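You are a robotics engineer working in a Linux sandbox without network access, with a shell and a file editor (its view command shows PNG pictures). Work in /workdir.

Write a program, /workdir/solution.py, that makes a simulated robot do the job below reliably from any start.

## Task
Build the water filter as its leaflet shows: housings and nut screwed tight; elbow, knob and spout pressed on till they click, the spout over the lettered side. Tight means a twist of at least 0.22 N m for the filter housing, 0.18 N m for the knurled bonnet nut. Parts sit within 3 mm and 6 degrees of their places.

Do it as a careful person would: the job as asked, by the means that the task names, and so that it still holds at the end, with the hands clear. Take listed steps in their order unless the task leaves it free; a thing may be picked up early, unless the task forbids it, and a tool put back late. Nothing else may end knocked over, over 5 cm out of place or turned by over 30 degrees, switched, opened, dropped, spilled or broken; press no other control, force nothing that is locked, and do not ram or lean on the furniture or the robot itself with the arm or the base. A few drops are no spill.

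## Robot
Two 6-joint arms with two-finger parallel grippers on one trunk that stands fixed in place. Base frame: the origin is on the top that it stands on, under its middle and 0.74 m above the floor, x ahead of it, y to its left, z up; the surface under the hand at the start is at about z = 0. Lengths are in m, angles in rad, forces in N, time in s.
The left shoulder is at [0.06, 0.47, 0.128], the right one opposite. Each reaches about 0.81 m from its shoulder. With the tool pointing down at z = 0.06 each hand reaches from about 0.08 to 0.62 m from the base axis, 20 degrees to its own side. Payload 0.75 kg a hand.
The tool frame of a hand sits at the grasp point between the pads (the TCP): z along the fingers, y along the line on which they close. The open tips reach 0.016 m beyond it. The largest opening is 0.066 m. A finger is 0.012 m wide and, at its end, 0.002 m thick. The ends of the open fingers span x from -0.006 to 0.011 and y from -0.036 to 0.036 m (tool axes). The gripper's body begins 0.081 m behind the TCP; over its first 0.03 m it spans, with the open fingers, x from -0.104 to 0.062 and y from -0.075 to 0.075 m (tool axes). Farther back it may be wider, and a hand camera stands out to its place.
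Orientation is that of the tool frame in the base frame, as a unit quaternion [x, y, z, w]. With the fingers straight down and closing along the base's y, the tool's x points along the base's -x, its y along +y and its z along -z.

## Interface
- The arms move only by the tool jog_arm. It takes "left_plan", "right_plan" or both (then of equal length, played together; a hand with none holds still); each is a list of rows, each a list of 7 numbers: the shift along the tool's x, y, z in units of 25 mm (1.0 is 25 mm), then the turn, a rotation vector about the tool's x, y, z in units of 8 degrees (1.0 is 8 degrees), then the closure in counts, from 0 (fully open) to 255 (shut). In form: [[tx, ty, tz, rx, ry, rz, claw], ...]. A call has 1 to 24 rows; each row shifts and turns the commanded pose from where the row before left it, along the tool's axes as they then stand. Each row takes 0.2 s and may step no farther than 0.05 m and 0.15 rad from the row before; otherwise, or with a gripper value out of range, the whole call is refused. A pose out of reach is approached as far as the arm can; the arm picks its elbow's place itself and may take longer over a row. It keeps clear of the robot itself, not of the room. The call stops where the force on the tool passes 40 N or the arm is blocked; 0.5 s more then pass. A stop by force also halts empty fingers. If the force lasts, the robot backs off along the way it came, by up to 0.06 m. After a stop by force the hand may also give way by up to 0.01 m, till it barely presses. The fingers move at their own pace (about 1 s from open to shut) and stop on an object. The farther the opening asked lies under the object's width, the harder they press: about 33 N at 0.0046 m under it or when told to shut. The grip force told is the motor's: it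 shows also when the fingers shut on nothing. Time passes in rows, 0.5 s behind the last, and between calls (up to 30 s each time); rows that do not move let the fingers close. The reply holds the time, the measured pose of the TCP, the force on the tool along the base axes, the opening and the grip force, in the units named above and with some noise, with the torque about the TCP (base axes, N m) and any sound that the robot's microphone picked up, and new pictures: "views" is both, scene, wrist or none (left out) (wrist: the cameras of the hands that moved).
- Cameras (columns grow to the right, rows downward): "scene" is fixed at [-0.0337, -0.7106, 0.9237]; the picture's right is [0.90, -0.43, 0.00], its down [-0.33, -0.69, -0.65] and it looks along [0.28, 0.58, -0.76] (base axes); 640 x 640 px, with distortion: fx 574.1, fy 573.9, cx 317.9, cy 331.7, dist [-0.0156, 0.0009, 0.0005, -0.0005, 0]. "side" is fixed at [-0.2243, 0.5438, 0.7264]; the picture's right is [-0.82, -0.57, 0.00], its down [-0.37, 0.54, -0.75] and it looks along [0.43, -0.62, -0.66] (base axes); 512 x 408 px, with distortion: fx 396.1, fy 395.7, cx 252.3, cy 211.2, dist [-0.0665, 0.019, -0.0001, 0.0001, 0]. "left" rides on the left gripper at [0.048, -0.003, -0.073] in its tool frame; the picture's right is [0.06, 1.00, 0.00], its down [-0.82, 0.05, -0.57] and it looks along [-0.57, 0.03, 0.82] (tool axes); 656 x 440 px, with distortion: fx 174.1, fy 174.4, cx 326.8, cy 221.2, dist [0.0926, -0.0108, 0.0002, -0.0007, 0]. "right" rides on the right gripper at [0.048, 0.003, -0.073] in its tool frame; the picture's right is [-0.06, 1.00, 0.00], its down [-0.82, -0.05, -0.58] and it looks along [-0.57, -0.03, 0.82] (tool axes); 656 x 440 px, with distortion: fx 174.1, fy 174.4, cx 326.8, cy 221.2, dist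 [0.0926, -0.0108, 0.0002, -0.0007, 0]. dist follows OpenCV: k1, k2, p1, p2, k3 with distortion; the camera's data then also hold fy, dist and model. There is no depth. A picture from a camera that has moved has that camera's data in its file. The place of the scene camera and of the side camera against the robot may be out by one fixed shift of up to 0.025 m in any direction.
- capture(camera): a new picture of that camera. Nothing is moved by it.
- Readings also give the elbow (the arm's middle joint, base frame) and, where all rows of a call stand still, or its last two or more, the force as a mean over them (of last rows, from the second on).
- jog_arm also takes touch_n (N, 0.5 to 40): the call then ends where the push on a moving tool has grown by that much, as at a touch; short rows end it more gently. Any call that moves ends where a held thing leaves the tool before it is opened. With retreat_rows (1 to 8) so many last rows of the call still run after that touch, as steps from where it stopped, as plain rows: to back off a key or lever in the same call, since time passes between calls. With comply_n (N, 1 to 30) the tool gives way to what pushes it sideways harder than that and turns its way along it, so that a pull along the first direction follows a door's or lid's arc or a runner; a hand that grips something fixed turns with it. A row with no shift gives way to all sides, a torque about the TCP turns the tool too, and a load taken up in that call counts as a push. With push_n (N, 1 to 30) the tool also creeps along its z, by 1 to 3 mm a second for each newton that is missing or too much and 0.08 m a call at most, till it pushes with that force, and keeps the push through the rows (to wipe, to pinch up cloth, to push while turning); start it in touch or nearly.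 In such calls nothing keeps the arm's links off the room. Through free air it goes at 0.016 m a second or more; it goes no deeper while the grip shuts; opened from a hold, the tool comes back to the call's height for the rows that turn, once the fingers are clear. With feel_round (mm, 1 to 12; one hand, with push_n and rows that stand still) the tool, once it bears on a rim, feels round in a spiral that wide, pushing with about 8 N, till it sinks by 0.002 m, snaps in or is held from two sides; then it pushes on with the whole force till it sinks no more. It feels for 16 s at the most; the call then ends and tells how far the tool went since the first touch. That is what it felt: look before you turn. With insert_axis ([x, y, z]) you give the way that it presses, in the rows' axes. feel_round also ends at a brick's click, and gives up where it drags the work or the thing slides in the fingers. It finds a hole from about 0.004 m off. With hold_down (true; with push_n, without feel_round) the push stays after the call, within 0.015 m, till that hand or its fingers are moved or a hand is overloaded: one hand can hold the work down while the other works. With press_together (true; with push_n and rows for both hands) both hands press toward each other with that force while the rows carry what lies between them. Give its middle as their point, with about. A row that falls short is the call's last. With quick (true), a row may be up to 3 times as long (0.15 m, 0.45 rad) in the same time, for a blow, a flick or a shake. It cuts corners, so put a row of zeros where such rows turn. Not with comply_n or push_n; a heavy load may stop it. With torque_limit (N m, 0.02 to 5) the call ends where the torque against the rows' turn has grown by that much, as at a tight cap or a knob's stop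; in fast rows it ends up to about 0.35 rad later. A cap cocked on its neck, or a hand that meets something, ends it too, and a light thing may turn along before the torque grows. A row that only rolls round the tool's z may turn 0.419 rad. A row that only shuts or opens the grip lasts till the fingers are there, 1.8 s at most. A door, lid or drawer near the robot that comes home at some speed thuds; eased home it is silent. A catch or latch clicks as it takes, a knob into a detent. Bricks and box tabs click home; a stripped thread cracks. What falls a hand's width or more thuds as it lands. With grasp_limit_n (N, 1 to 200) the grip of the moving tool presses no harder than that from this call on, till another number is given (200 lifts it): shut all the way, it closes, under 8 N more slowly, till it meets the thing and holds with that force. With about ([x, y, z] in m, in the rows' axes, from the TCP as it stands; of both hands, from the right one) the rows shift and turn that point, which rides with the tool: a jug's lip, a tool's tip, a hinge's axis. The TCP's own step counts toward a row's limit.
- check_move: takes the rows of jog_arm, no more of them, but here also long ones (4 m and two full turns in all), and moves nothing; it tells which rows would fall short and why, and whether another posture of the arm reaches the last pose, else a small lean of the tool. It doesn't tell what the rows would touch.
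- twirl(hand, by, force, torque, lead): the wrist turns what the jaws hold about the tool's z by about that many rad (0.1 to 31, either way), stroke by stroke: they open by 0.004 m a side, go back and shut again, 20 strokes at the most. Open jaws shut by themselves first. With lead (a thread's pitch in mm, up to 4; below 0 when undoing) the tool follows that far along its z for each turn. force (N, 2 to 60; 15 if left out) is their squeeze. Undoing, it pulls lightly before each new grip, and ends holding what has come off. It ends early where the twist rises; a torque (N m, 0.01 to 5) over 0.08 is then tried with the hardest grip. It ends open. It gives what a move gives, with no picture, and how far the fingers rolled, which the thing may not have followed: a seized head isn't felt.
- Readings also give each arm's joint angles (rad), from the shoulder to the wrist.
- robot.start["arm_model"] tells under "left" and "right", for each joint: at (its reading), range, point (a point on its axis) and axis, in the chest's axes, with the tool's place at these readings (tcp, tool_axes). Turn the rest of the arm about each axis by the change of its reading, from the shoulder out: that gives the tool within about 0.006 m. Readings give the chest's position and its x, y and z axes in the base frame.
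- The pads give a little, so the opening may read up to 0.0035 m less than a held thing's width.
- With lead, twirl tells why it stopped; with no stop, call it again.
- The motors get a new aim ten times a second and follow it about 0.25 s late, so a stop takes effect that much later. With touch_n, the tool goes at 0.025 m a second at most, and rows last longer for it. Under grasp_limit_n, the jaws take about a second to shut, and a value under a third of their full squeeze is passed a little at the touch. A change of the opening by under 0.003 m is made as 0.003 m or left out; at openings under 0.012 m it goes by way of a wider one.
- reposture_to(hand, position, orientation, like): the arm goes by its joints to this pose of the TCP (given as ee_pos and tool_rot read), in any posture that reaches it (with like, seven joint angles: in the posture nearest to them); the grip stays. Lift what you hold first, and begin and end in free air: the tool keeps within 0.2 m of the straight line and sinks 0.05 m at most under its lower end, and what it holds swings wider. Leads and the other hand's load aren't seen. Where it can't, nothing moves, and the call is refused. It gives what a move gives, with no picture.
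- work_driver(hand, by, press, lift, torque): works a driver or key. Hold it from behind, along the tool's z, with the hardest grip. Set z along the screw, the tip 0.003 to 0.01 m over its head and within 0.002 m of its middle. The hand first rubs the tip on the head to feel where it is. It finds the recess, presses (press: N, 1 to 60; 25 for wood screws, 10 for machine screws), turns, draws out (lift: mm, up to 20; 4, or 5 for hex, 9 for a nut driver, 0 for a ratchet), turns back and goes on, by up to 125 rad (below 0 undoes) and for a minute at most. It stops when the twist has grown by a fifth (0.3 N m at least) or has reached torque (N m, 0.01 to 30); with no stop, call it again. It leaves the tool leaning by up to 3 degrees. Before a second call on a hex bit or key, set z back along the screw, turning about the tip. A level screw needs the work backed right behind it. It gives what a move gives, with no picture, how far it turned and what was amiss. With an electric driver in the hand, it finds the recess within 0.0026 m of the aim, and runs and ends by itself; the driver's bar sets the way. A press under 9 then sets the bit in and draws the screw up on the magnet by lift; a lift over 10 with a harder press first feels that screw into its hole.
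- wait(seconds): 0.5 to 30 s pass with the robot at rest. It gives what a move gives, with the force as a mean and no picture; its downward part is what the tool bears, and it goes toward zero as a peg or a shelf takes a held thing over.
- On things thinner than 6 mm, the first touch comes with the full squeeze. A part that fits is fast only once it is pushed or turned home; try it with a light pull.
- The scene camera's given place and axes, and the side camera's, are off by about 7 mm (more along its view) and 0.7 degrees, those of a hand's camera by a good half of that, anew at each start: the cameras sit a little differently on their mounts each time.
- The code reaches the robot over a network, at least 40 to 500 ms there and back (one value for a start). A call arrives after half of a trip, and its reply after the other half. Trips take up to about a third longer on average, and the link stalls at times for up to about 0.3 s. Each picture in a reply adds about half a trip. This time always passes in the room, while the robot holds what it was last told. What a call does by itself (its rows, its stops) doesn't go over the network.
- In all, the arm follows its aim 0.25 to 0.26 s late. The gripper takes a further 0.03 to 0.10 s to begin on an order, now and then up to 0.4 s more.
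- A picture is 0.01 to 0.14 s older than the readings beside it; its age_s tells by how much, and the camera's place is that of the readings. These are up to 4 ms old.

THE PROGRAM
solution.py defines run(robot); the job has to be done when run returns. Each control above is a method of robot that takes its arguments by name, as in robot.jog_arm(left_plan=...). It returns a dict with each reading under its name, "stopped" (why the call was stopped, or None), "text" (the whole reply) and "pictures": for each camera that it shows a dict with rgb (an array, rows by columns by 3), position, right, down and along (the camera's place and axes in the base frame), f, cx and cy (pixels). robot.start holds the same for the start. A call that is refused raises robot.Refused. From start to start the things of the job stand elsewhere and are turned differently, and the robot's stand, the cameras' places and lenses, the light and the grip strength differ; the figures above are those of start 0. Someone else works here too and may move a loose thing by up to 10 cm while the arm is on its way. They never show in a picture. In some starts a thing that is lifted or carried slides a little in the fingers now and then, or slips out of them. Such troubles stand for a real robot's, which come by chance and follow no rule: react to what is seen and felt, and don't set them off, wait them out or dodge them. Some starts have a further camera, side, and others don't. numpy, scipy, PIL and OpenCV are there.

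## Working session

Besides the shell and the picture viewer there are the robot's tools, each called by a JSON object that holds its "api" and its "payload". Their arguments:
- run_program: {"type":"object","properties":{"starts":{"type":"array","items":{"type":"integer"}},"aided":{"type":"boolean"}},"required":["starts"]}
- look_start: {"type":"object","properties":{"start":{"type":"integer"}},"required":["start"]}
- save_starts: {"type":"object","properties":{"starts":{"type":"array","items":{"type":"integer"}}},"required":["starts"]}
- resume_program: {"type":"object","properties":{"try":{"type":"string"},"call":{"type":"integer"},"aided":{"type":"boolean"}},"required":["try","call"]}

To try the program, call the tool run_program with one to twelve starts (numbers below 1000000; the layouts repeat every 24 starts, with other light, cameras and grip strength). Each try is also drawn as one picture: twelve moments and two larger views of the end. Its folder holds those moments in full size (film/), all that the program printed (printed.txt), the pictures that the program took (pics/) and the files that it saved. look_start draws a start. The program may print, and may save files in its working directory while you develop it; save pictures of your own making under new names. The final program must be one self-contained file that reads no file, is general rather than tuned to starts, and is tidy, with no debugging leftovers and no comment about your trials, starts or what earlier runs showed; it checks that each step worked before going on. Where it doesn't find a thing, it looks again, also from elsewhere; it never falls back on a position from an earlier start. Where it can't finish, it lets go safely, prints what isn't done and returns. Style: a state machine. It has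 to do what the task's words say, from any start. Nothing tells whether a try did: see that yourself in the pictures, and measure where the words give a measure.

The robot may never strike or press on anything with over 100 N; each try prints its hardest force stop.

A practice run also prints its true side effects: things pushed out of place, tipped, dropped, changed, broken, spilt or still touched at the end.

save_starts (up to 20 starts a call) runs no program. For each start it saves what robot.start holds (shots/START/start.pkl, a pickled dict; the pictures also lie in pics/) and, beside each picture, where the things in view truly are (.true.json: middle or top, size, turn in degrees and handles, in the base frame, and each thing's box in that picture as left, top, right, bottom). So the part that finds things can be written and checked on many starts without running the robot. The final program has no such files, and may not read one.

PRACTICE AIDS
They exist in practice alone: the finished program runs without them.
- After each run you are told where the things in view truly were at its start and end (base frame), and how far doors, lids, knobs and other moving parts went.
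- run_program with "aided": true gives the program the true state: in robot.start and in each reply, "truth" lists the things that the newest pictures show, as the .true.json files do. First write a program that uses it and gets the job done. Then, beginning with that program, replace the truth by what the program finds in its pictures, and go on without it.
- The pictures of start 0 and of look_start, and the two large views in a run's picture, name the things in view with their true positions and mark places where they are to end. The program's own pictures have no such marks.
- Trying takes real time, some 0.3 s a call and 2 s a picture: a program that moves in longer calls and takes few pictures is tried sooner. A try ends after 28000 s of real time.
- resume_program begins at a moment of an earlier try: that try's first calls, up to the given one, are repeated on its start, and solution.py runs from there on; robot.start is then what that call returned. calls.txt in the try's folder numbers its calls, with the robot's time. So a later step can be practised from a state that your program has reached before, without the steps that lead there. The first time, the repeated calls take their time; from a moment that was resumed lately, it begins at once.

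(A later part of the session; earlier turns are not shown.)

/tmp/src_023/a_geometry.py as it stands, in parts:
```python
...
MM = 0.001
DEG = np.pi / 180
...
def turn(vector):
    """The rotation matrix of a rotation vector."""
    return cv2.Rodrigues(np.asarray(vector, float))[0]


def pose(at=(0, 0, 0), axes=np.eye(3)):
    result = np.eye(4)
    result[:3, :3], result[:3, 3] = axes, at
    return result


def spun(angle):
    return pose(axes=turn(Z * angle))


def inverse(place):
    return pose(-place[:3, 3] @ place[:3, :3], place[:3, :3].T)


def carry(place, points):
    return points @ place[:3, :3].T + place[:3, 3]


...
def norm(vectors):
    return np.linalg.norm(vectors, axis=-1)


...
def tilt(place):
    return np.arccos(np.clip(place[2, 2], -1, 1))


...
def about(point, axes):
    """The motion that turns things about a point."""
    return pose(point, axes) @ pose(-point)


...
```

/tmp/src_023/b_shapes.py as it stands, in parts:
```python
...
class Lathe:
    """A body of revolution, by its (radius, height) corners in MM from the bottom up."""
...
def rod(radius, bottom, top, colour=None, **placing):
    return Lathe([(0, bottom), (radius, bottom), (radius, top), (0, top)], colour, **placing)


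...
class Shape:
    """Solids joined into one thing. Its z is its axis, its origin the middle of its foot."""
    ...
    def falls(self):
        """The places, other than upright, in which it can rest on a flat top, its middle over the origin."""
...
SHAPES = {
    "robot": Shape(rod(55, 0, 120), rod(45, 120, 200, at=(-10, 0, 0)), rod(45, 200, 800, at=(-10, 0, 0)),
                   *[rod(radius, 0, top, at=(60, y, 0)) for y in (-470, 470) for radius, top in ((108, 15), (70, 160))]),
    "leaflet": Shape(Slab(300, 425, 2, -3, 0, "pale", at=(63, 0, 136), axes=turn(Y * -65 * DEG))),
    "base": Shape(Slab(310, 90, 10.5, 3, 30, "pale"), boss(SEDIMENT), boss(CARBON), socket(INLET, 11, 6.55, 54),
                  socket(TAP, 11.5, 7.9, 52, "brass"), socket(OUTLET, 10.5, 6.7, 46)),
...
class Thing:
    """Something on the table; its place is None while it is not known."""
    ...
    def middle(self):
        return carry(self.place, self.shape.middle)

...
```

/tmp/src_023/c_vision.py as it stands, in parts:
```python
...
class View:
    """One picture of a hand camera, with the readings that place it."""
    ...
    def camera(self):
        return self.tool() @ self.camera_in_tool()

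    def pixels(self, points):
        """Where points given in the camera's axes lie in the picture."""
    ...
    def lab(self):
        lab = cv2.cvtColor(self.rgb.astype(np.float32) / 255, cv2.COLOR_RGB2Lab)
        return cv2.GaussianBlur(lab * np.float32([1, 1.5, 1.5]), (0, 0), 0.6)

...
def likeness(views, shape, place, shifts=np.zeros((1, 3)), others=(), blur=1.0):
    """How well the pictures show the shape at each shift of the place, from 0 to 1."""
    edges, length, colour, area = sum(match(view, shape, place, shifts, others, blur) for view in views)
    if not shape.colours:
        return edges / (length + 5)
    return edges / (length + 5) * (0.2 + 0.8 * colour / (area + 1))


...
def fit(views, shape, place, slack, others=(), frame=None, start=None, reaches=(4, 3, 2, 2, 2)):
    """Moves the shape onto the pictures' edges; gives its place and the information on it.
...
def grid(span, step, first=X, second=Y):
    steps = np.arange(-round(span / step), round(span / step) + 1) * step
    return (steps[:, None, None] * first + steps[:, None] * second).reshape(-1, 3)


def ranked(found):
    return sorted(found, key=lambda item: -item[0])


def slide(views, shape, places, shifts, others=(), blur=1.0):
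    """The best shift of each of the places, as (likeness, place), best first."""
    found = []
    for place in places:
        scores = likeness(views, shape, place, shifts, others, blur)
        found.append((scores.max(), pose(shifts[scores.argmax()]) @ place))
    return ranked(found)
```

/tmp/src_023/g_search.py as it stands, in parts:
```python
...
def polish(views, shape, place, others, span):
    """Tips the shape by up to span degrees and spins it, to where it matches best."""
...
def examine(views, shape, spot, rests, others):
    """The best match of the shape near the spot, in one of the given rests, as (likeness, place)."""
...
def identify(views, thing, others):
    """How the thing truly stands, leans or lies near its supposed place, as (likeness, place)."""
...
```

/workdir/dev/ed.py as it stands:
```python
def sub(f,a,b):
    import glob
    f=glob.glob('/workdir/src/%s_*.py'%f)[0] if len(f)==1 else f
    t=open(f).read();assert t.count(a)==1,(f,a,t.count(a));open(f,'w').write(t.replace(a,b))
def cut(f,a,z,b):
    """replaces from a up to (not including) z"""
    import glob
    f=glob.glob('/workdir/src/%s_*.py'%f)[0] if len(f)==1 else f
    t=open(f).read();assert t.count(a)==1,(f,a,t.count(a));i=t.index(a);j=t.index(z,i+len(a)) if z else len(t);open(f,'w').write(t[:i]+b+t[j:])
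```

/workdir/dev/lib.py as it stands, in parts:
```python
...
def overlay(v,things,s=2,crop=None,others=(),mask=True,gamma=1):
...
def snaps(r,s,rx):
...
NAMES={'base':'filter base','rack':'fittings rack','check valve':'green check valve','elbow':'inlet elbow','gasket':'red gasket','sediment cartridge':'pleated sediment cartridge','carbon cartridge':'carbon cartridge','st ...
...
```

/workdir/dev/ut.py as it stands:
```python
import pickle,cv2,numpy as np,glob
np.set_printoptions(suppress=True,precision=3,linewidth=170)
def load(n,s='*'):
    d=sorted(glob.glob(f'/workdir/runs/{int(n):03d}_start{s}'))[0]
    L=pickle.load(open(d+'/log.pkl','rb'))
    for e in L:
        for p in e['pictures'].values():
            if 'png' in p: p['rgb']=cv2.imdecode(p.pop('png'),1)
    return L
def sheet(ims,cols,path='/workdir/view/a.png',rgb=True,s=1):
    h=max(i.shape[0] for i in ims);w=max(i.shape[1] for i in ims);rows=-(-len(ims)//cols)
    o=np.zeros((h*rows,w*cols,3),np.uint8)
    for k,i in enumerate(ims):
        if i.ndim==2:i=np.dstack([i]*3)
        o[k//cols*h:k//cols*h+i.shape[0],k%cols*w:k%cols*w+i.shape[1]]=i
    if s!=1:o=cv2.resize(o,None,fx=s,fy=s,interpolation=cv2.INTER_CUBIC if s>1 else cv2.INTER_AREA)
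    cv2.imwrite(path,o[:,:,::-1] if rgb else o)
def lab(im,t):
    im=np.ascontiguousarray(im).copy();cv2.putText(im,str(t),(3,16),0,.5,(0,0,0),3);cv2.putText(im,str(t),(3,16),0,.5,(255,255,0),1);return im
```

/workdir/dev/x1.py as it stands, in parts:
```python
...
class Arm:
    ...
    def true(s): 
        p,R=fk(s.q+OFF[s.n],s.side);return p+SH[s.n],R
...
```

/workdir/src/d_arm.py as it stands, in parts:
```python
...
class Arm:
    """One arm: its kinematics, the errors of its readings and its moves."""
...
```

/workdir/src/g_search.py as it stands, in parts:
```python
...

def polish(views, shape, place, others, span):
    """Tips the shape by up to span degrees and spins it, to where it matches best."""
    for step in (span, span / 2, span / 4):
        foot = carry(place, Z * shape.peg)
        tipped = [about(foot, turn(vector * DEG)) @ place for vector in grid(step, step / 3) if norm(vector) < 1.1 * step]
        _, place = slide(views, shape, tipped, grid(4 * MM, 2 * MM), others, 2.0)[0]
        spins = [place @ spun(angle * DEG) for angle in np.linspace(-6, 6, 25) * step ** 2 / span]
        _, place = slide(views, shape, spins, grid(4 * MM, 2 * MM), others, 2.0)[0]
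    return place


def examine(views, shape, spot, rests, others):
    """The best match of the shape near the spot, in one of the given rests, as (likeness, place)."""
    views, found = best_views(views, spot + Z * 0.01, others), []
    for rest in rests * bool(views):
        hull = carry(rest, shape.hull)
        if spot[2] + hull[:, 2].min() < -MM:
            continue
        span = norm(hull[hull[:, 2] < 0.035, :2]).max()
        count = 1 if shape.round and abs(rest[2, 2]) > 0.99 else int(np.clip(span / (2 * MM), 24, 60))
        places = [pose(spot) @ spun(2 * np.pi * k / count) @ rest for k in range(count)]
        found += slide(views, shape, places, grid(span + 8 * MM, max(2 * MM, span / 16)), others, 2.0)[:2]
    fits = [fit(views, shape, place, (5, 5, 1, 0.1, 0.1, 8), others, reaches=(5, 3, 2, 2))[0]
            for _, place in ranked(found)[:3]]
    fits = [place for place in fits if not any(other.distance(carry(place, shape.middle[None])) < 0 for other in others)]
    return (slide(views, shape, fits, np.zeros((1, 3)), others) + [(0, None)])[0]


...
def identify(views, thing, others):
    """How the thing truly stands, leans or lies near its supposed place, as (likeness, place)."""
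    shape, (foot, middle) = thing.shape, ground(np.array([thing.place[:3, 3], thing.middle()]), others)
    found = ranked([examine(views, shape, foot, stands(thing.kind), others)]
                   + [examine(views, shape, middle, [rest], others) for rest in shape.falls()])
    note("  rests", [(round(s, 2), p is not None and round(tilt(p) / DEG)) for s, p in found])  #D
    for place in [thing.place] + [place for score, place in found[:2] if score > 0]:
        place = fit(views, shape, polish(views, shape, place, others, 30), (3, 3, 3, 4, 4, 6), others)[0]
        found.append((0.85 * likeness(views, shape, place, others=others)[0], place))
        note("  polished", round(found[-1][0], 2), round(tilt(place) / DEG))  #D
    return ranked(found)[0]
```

View /workdir/view/a.png

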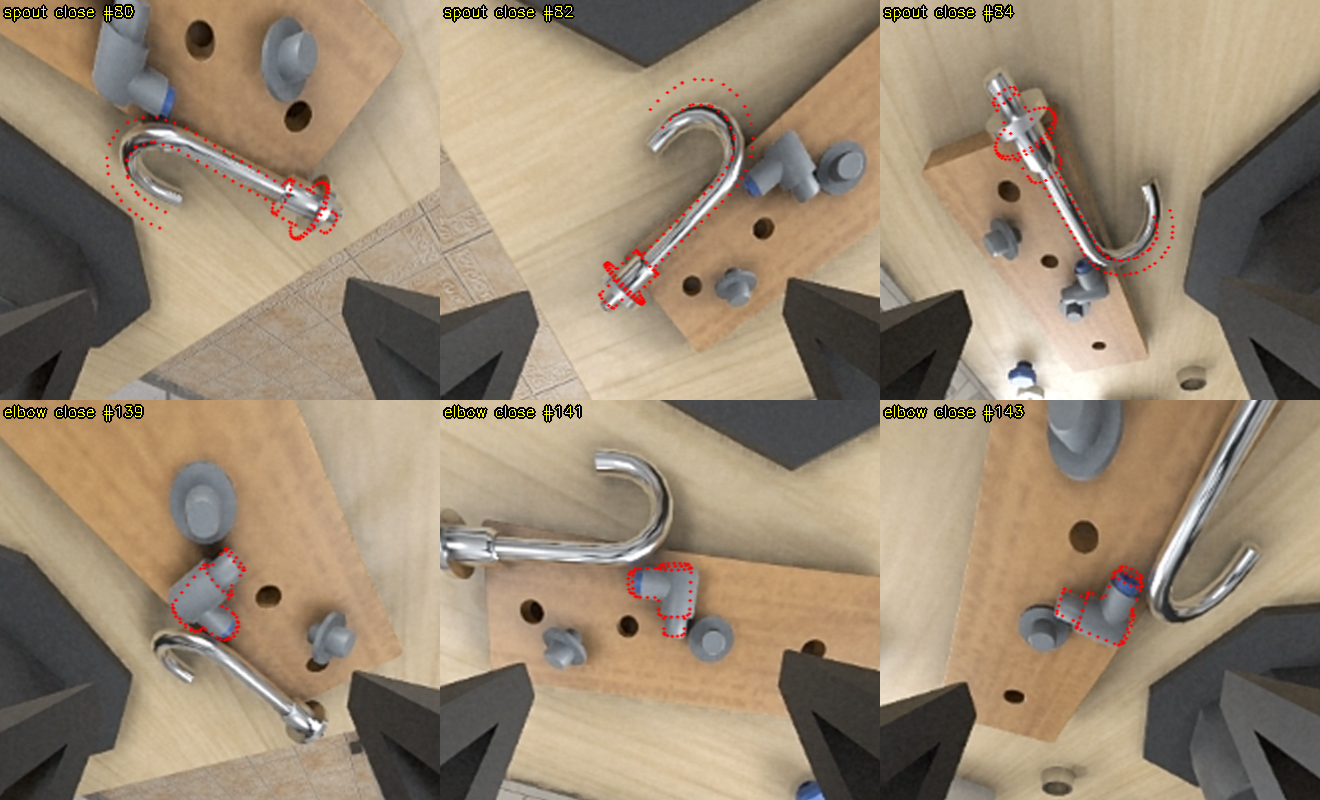

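```bash
cd /workdir/dev; export OMP_NUM_THREADS=1 OPENBLAS_NUM_THREADS=1; cat > it.py <<'E'
"""identify on logged close-ups: python it.py RUN:START,... regex"""
from lib import *
import multiprocessing as mp,lib
lib.note=lambda *a:None
def groups(r,s,rx):
    G=[]
    for v,p,T in snaps(r,s,rx):
        if G and np.allclose(G[-1][1].place,p.place) and len(G[-1][0])<3: G[-1][0].append(v)
        else: G.append(([v],p,T))
    return G
G=[g for a in sys.argv[1].split(',') for g in groups(*a.split(':'),sys.argv[2])]
def one(k):
    V,p,T=G[k];t=time.time()
    tr=[q for v in V for q in v.entry.get('truth') or [] if q['name']==NAMES[p.kind]];O=[t for t in T if t is not p and (t.kind!='spout' or abs(t.middle()[1]+.454)>.002)]
    s,q=identify(V,p,O);g=p.middle();p.place=q
    tr=min(tr,key=lambda q:norm(q['centre']-p.middle())) if tr else None
    im=overlay(V[1%len(V)],[p],2,None,mask=False,gamma=.8);c=V[1%len(V)].pixels(carry(inverse(V[1%len(V)].camera()),p.middle()))*2
    return f'{V[0].name} {s:.2f} tilt {tilt(q)/DEG:.0f} '+(f"true {tr['tilt']} err {np.round((p.middle()-tr['centre'])/MM)} guess {norm(g-tr['centre'])/MM:.0f}" if tr else '')+f' {time.time()-t:.0f}s',lab(cv2.getRectSubPix(im,(260,260),tuple(map(float,c))),V[0].name)
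R=mp.Pool(2).map(one,range(len(G)));print('\n'.join(r[0] for r in R));sheet([r[1] for r in R],6)
E
cat > _e.py <<'E'
from ed import *
cut('g','def polish(','def examine(','''def polish(views, shape, place, others):
    """Tips, spins and shifts the shape by ever smaller steps, to where it matches best."""
    for span, blur in ((30, 3.0), (20, 2.0), (12, 2.0), (6, 1.0)):
        step = (0.6 + span * shape.radius * 2) * MM
        shifts = np.vstack([grid(2 * step, step) + Z * step * level for level in range(-3, 4)])
        tipped = [about(carry(place, Z * shape.middle[2]), turn(vector * DEG)) @ place
                  for vector in grid(span, span / 3) if norm(vector) < 1.1 * span]
        _, place = slide(views, shape, tipped, shifts, others, blur)[0]
        spins = [place @ spun(angle * DEG) for angle in np.linspace(-0.2, 0.2, 25) * span ** 2]
        _, place = slide(views, shape, spins, shifts, others, blur)[0]
    return place


''')
sub('g','polish(views, shape, place, others, 30)','polish(views, shape, place, others)')
E
python it.py 23:39,23:25,23:35 'spout close'; python _e.py;  python it.py 23:39,23:25,23:35 'spout close'
```

```text
spout close #80 0.31 tilt 96 true 89 err [-4. -3.  5.] guess 14 15s
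spout close #87 0.27 tilt 82 true 89 err [-4. -2. -7.] guess 18 13s
spout close #94 0.31 tilt 0 true 89 err [23. 82. 50.] guess 124 21s
spout close #294 0.32 tilt 94 true 89 err [-5. -3.  4.] guess 12 15s
spout close #301 0.41 tilt 93 true 89 err [-5. -2.  2.] guess 99 24s
spout close #308 0.31 tilt 93 true 89 err [-4. -2.  4.] guess 36 20s
spout close #315 0.41 tilt 91 true 89 err [-5. -2.  3.] guess 99 22s
spout close #79 0.20 tilt 95 true 26 err [325. 686. -61.] guess 772 20s
spout close #86 0.23 tilt 78 true 26 err [264. 936. -65.] guess 902 21s
spout close #95 0.44 tilt 21 true 26 err [-4.  2. -6.] guess 16 24s
spout close #325 0.36 tilt 97 true 98 err [-6. -1.  1.] guess 10 17s
spout close #332 0.34 tilt 95 true 98 err [  6.  11. -12.] guess 23 18s
spout close #339 0.36 tilt 95 true 98 err [-5. -0.  1.] guess 69 22s
spout close #346 0.32 tilt 94 true 98 err [-3.  2.  9.] guess 58 22s
spout close #833 0.67 tilt 0 true 0 err [ 8. -0. -0.] guess 9 21s
spout close #886 0.29 tilt 117 true 96 err [35. 21. -5.] guess 125 24s
spout close #908 0.35 tilt 94 true 96 err [ 6.  4. -0.] guess 6 17s
spout close #915 0.38 tilt 94 true 96 err [ 5.  3. -1.] guess 19 19s
spout close #922 0.29 tilt 117 true 96 err [ 66. 138.  29.] guess 181 24s
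spout close #931 0.29 tilt 104 true 96 err [27. 26.  2.] guess 122 23s
spout close #938 0.37 tilt 94 true 96 err [ 6.  3. -0.] guess 6 20s
spout close #988 0.37 tilt 94 true 96 err [-12.  20.  -1.] guess 24 23s
spout close #996 0.37 tilt 95 true 96 err [-12.  20.  -1.] guess 9 19s
spout close #1003 0.21 tilt 0 true 96 err [-91.  38.  69.] guess 104 19s
spout close #1010 0.36 tilt 95 true 96 err [-12.  20.  -0.] guess 23 23s
spout close #1037 0.37 tilt 95 true 96 err [-13.  20.  -1.] guess 9 22s
spout close #1044 0.25 tilt 108 true 96 err [ 1.  4. 16.] guess 96 24s
spout close #1050 0.37 tilt 9 true 96 err [-95. 148.  71.] guess 157 17s
spout close #1055 0.36 tilt 95 true 96 err [-11.  18.  -1.] guess 26 23s
spout close #1062 0.34 tilt 16 true 96 err [-110.  143.   71.] guess 190 17s
spout close #1079 0.37 tilt 95 true 96 err [-14.  20.  -1.] guess 7 23s
spout close #1085 0.26 tilt 6 true 96 err [-86. 129.  70.] guess 171 16s
spout close #1090 0.32 tilt 17 true 96 err [-103.  141.   71.] guess 193 18s
spout close #1095 0.36 tilt 95 true 96 err [-14.  19.  -1.] guess 24 24s
spout close #1117 0.37 tilt 95 true 96 err [-13.  19.  -1.] guess 8 21s
spout close #1123 0.24 tilt 13 true 96 err [-74.  67.  63.] guess 152 18s
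spout close #1128 0.22 tilt 95 true 96 err [-93. 156.  30.] guess 135 22s
spout close #1135 0.37 tilt 94 true 96 err [-12.  19.  -1.] guess 22 22s
spout close #1143 0.36 tilt 94 true 96 err [-12.  19.  -1.] guess 23 23s
Still running in the background as job /tmp/bash_jobs.1000/47308e2c0f53 (pid 9000).
```

View /workdir/view/a.png

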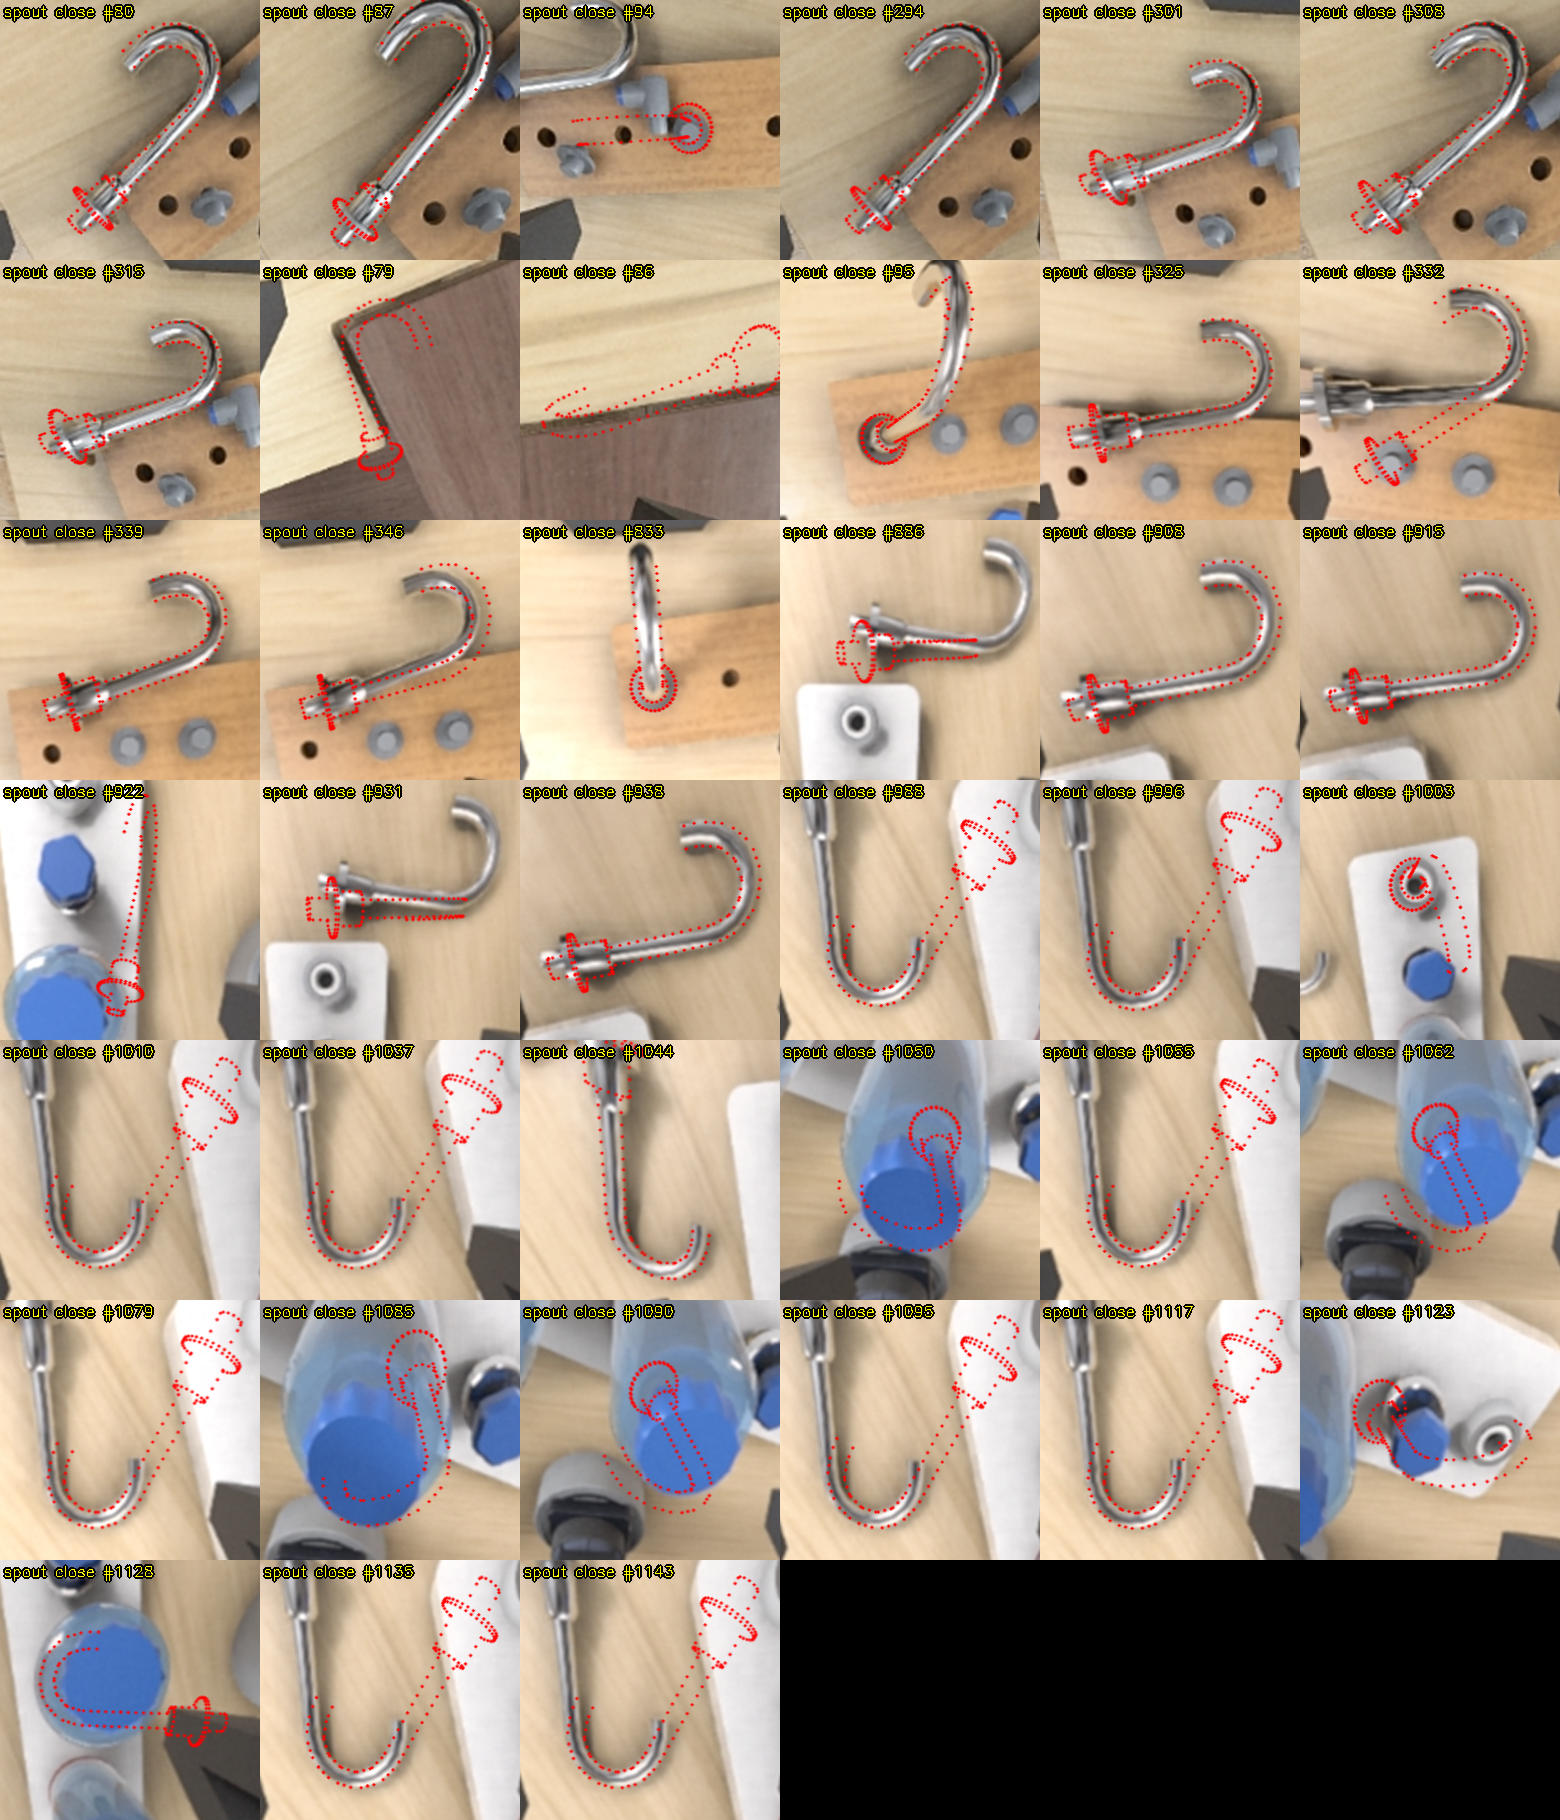

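```bash
kill -- -$(cat /tmp/bash_jobs.1000/47308e2c0f53/pid); cd /workdir/dev; export OMP_NUM_THREADS=1 OPENBLAS_NUM_THREADS=1; cat > _t.py <<'E'
from lib import *
import lib
lib.note=lambda *a:None
G=[]
for s,rx in((39,'#(290|292|294)'),(25,'#(321|323|325)'),(35,'#(904|906|908)'),(35,'#(934|936|938)')):
    lo=int(rx[-4:-1]);R=list(snaps(23,s,'spout close #(%s)$'%'|'.join(str(i) for i in range(lo-5,lo+1))))
    V=[r[0] for r in R];p=R[0][1];O=[t for t in R[0][2] if t is not p]
    q=polish(V,p.shape,p.place,O);q=fit(V,p.shape,q,(3,3,3,4,4,6),O)[0];print(len(V),likeness(V,p.shape,q,others=O),tilt(q)/DEG);G.append((V,q,O))
    for v in V: del v.entry
    for v in V: v.arm.robot=None
pickle.dump([([vars(v)|{'arm':vars(v.arm)} for v in V],q,[(t.kind,t.place) for t in O]) for V,q,O in G],open('/tmp/spoutG.pkl','wb'))
ims=[]
for V,q,O in G[:3]:
    v=V[1];c=v.pixels(carry(inverse(v.camera())@q,Z*.025))*5
    ims.append(cv2.getRectSubPix(overlay(v,[],5,None,mask=False),(400,330),tuple(map(float,c))))
for V,q,O in G[:3]:
    v=V[1];c=v.pixels(carry(inverse(v.camera())@q,Z*.025))*5
    ims.append(cv2.getRectSubPix(overlay(v,[Thing('spout',q)],5,None,mask=False),(400,330),tuple(map(float,c))))
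sheet(ims,3)
import json;print([t['size'] for t in json.load(open(glob.glob('/workdir/shots/0/pics/*scene.true.json')[0]))['things'] if 'goose' in t['name']])
E
time python _t.py
```

```text
1 [0.43] 84.71483213756133
1 [0.527] 91.29641131486373
1 [0.497] 90.16054352087528
3 [0.36] 27.278941156498103Traceback (most recent call last):
  File "/workdir/dev/_t.py", line 14, in <module>
    v=V[1];c=v.pixels(carry(inverse(v.camera())@q,Z*.025))*5
      ~^^^
IndexError: list index out of range

real	0m17.120s
user	0m16.648s
sys	0m0.384s
```

View /workdir/view/a.png

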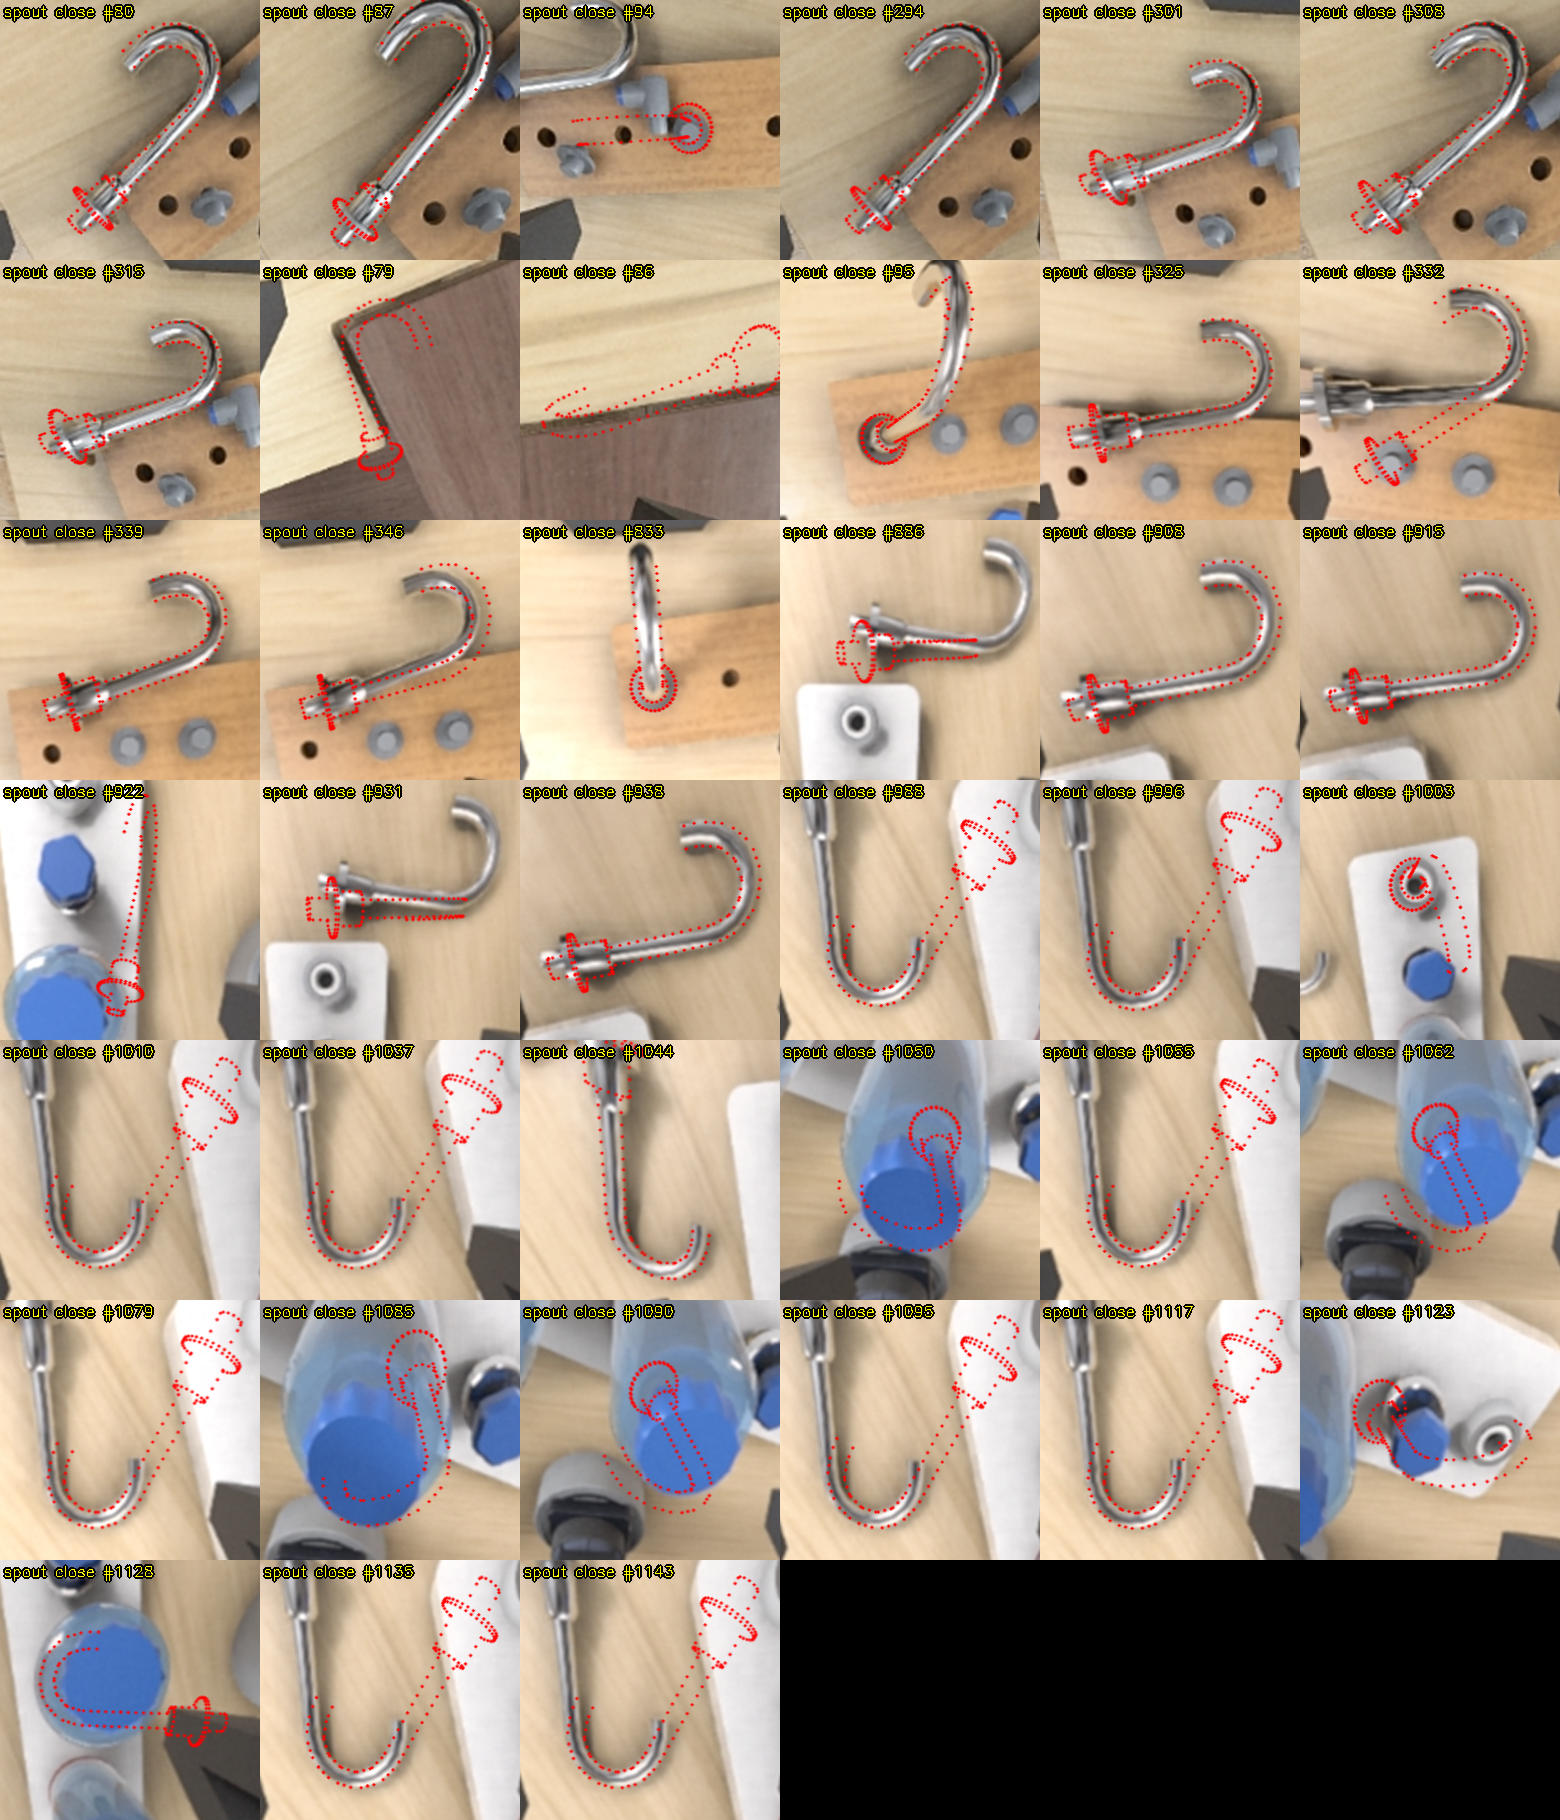

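```bash
cd /workdir/dev; export OMP_NUM_THREADS=1 OPENBLAS_NUM_THREADS=1; rm -f ../view/a.png; cat > _t.py <<'E'
from lib import *
import lib
lib.note=lambda *a:None
G=[]
for s,lo in((39,294),(25,325),(35,908),(35,938),(39,80),(35,833),(25,95)):
    R=list(snaps(23,s,'spout close #(%s)$'%'|'.join(str(i) for i in range(lo,lo+6))))
    V=[r[0] for r in R];p=R[0][1];O=[t for t in R[0][2] if t is not p]
    q=polish(V,p.shape,p.place,O);q=fit(V,p.shape,q,(3,3,3,4,4,6),O)[0];print(len(V),likeness(V,p.shape,q,others=O),tilt(q)/DEG);G.append((V,q,O))
    for v in V: del v.entry
    for v in V: v.arm.robot=None
pickle.dump([([vars(v)|{'arm':vars(v.arm)} for v in V],q,[(t.kind,t.place) for t in O]) for V,q,O in G],open('/tmp/spoutG.pkl','wb'))
ims=[]
for k in (0,1):
  for V,q,O in G[:3]:
    v=V[1];c=v.pixels(carry(inverse(v.camera())@q,Z*.025))*5
    ims.append(cv2.getRectSubPix(overlay(v,[Thing('spout',q)]*k,5,None,mask=False),(300,250),tuple(map(float,c))))
sheet(ims,3)
import json;print([t['size'] for t in json.load(open(glob.glob('/workdir/shots/0/pics/*scene.true.json')[0]))['things'] if 'goose' in t['name']])
E
time python _t.py
```

```text
3 [0.332] 75.84057514637882
3 [0.605] 79.13328907237917
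3 [0.399] 100.66918365546093
3 [0.384] 100.51250613283112
3 [0.333] 61.6088006380868
3 [0.674] 0.18595480633178516
3 [0.614] 25.732379242919237
[[0.031, 0.073, 0.129]]
real	0m56.794s
user	0m56.344s
sys	0m0.524s
```

View /workdir/view/a.png

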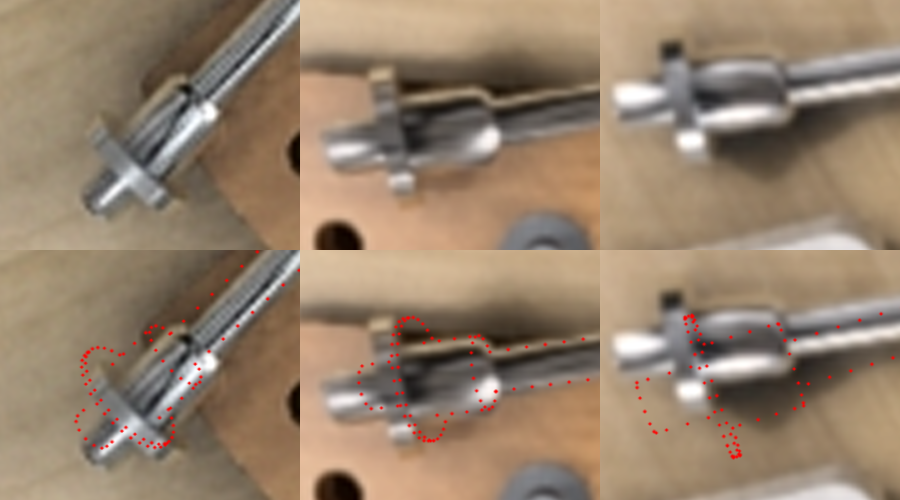

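```bash
cd /workdir/dev; export OMP_NUM_THREADS=1 OPENBLAS_NUM_THREADS=1; rm -f ../view/a.png; cat > sg.py <<'E'
from lib import *
import lib
lib.note=lambda *a:None
def mk(d):
    v=View.__new__(View);vars(v).update(d);a=Arm.__new__(Arm);vars(a).update(d['arm']);v.arm=a;return v
G=[[[mk(d) for d in V],q,[Thing(*t) for t in O]] for V,q,O in pickle.load(open('/tmp/spoutG.pkl','rb'))]
E
cat > _t.py <<'E'
from sg import *
for n in('lab','edge_map'): setattr(View,n,lru_cache(100)(getattr(View,n).__wrapped__))
def model(p):
    rp,f0,f1,rf,rs,s1,rt,zc,R,zn=p
    a=np.linspace(0,np.pi,9);b=np.vstack([(0,0,s1),np.c_[0*a,R*np.cos(a)-R,zc+R*np.sin(a)],(0,-2*R,zn)])
    T=[Lathe([(rt,0),(rt,norm(d))],at=s,rims=False,axes=turn(X*np.arctan2(-d[1],d[2]))) for s,d in zip(b,np.diff(b,axis=0))]
    return Shape(rod(rp,0,f0),rod(rf,f0,f1),rod(rs,f1,s1),*T,peg=14)
p=np.array([5.8,14,19,15.5,8.5,41,5.2,97.5,26,86]);S=model(p);G=G[:4]+G[5:]
for g in G[:4]:
    V,q,O=g;O=[];m=carry(q,SHAPES['spout'].middle)*[1,1,0]
    c=[examine(V,S,m+Z*h,[r],O) for r in S.falls() for h in(0,.012)];q=ranked(c)[0][1]
    qs=[fit(V,S,s,(6,6,6,8,8,8),g[2],frame=pose(carry(s,S.middle)),reaches=(6,5,4,3,2,2))[0] for _,s in slide(V,S,[q@spun(a*DEG) for a in range(-40,41,10)],np.vstack([grid(8*MM,2*MM)+Z*h*MM for h in range(-9,22,3)]),g[2],2.)[:4]]
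    s,g[1]=slide(V,S,qs,np.zeros((1,3)),g[2])[0];print(round(s,2),tilt(g[1])/DEG)
def score(p,keep=False):
    S=model(p);t=[]
    for g in G:
        if keep: g[1]=fit(g[0],S,g[1],(6,6,6,8,8,8),frame=pose(carry(g[1],S.middle)),reaches=(3,2,2))[0]
        t.append(likeness(g[0],S,g[1])[0])
    if keep: print(np.round(t,2),p)
    return np.mean(t)
for st in(1,.7,.4,.3):
    b=score(p,True)
    for i in range(len(p)):
        for d in(st,-st):
            while True:
                q=p.copy();q[i]+=d;s=score(q)
                if s<=b or q[2]<q[1]+1:break
                p,b=q,s
score(p,True);SHAPES['spout']=S=model(p);ims=[]
for V,q,O in G[:3]:
    v=V[1];c=v.pixels(carry(inverse(v.camera())@q,S.middle))*4
    ims.append(cv2.getRectSubPix(overlay(v,[Thing('spout',q)],4,None,mask=False),(480,400),tuple(map(float,c))))
sheet(ims,3);print([np.round(q[:3,3]/MM) for _,q,_ in G])
E
time python _t.py
```

```text
0.45 89.99700282853061
0.43 94.16066977292853
0.44 92.94602520486248
0.44 92.82712357131
[0.45 0.42 0.44 0.44 0.65 0.59] [ 5.8 14.  19.  15.5  8.5 41.   5.2 97.5 26.  86. ]
[0.48 0.47 0.47 0.46 0.62 0.6 ] [ 5.8 14.  19.  15.5  7.5 40.   4.2 96.5 26.  88. ]
[0.49 0.47 0.47 0.47 0.61 0.61] [ 4.4 14.  19.  15.5  6.8 40.   4.2 96.5 26.  88. ]
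[0.49 0.47 0.47 0.47 0.61 0.61] [ 4.4 13.6 19.  15.5  6.8 40.   4.2 96.9 26.  88.8]
[0.49 0.47 0.47 0.47 0.61 0.61] [ 4.1 13.6 19.  15.5  6.8 40.   4.2 96.9 26.  88.8]
[array([ 267., -591.,   31.]), array([ 249., -506.,   35.]), array([ 129., -219.,   15.]), array([ 129., -219.,   16.]), array([ 262., -464.,    9.]), array([ 275., -509.,   18.])]
real	1m23.851s
user	1m27.491s
sys	0m1.686s
```

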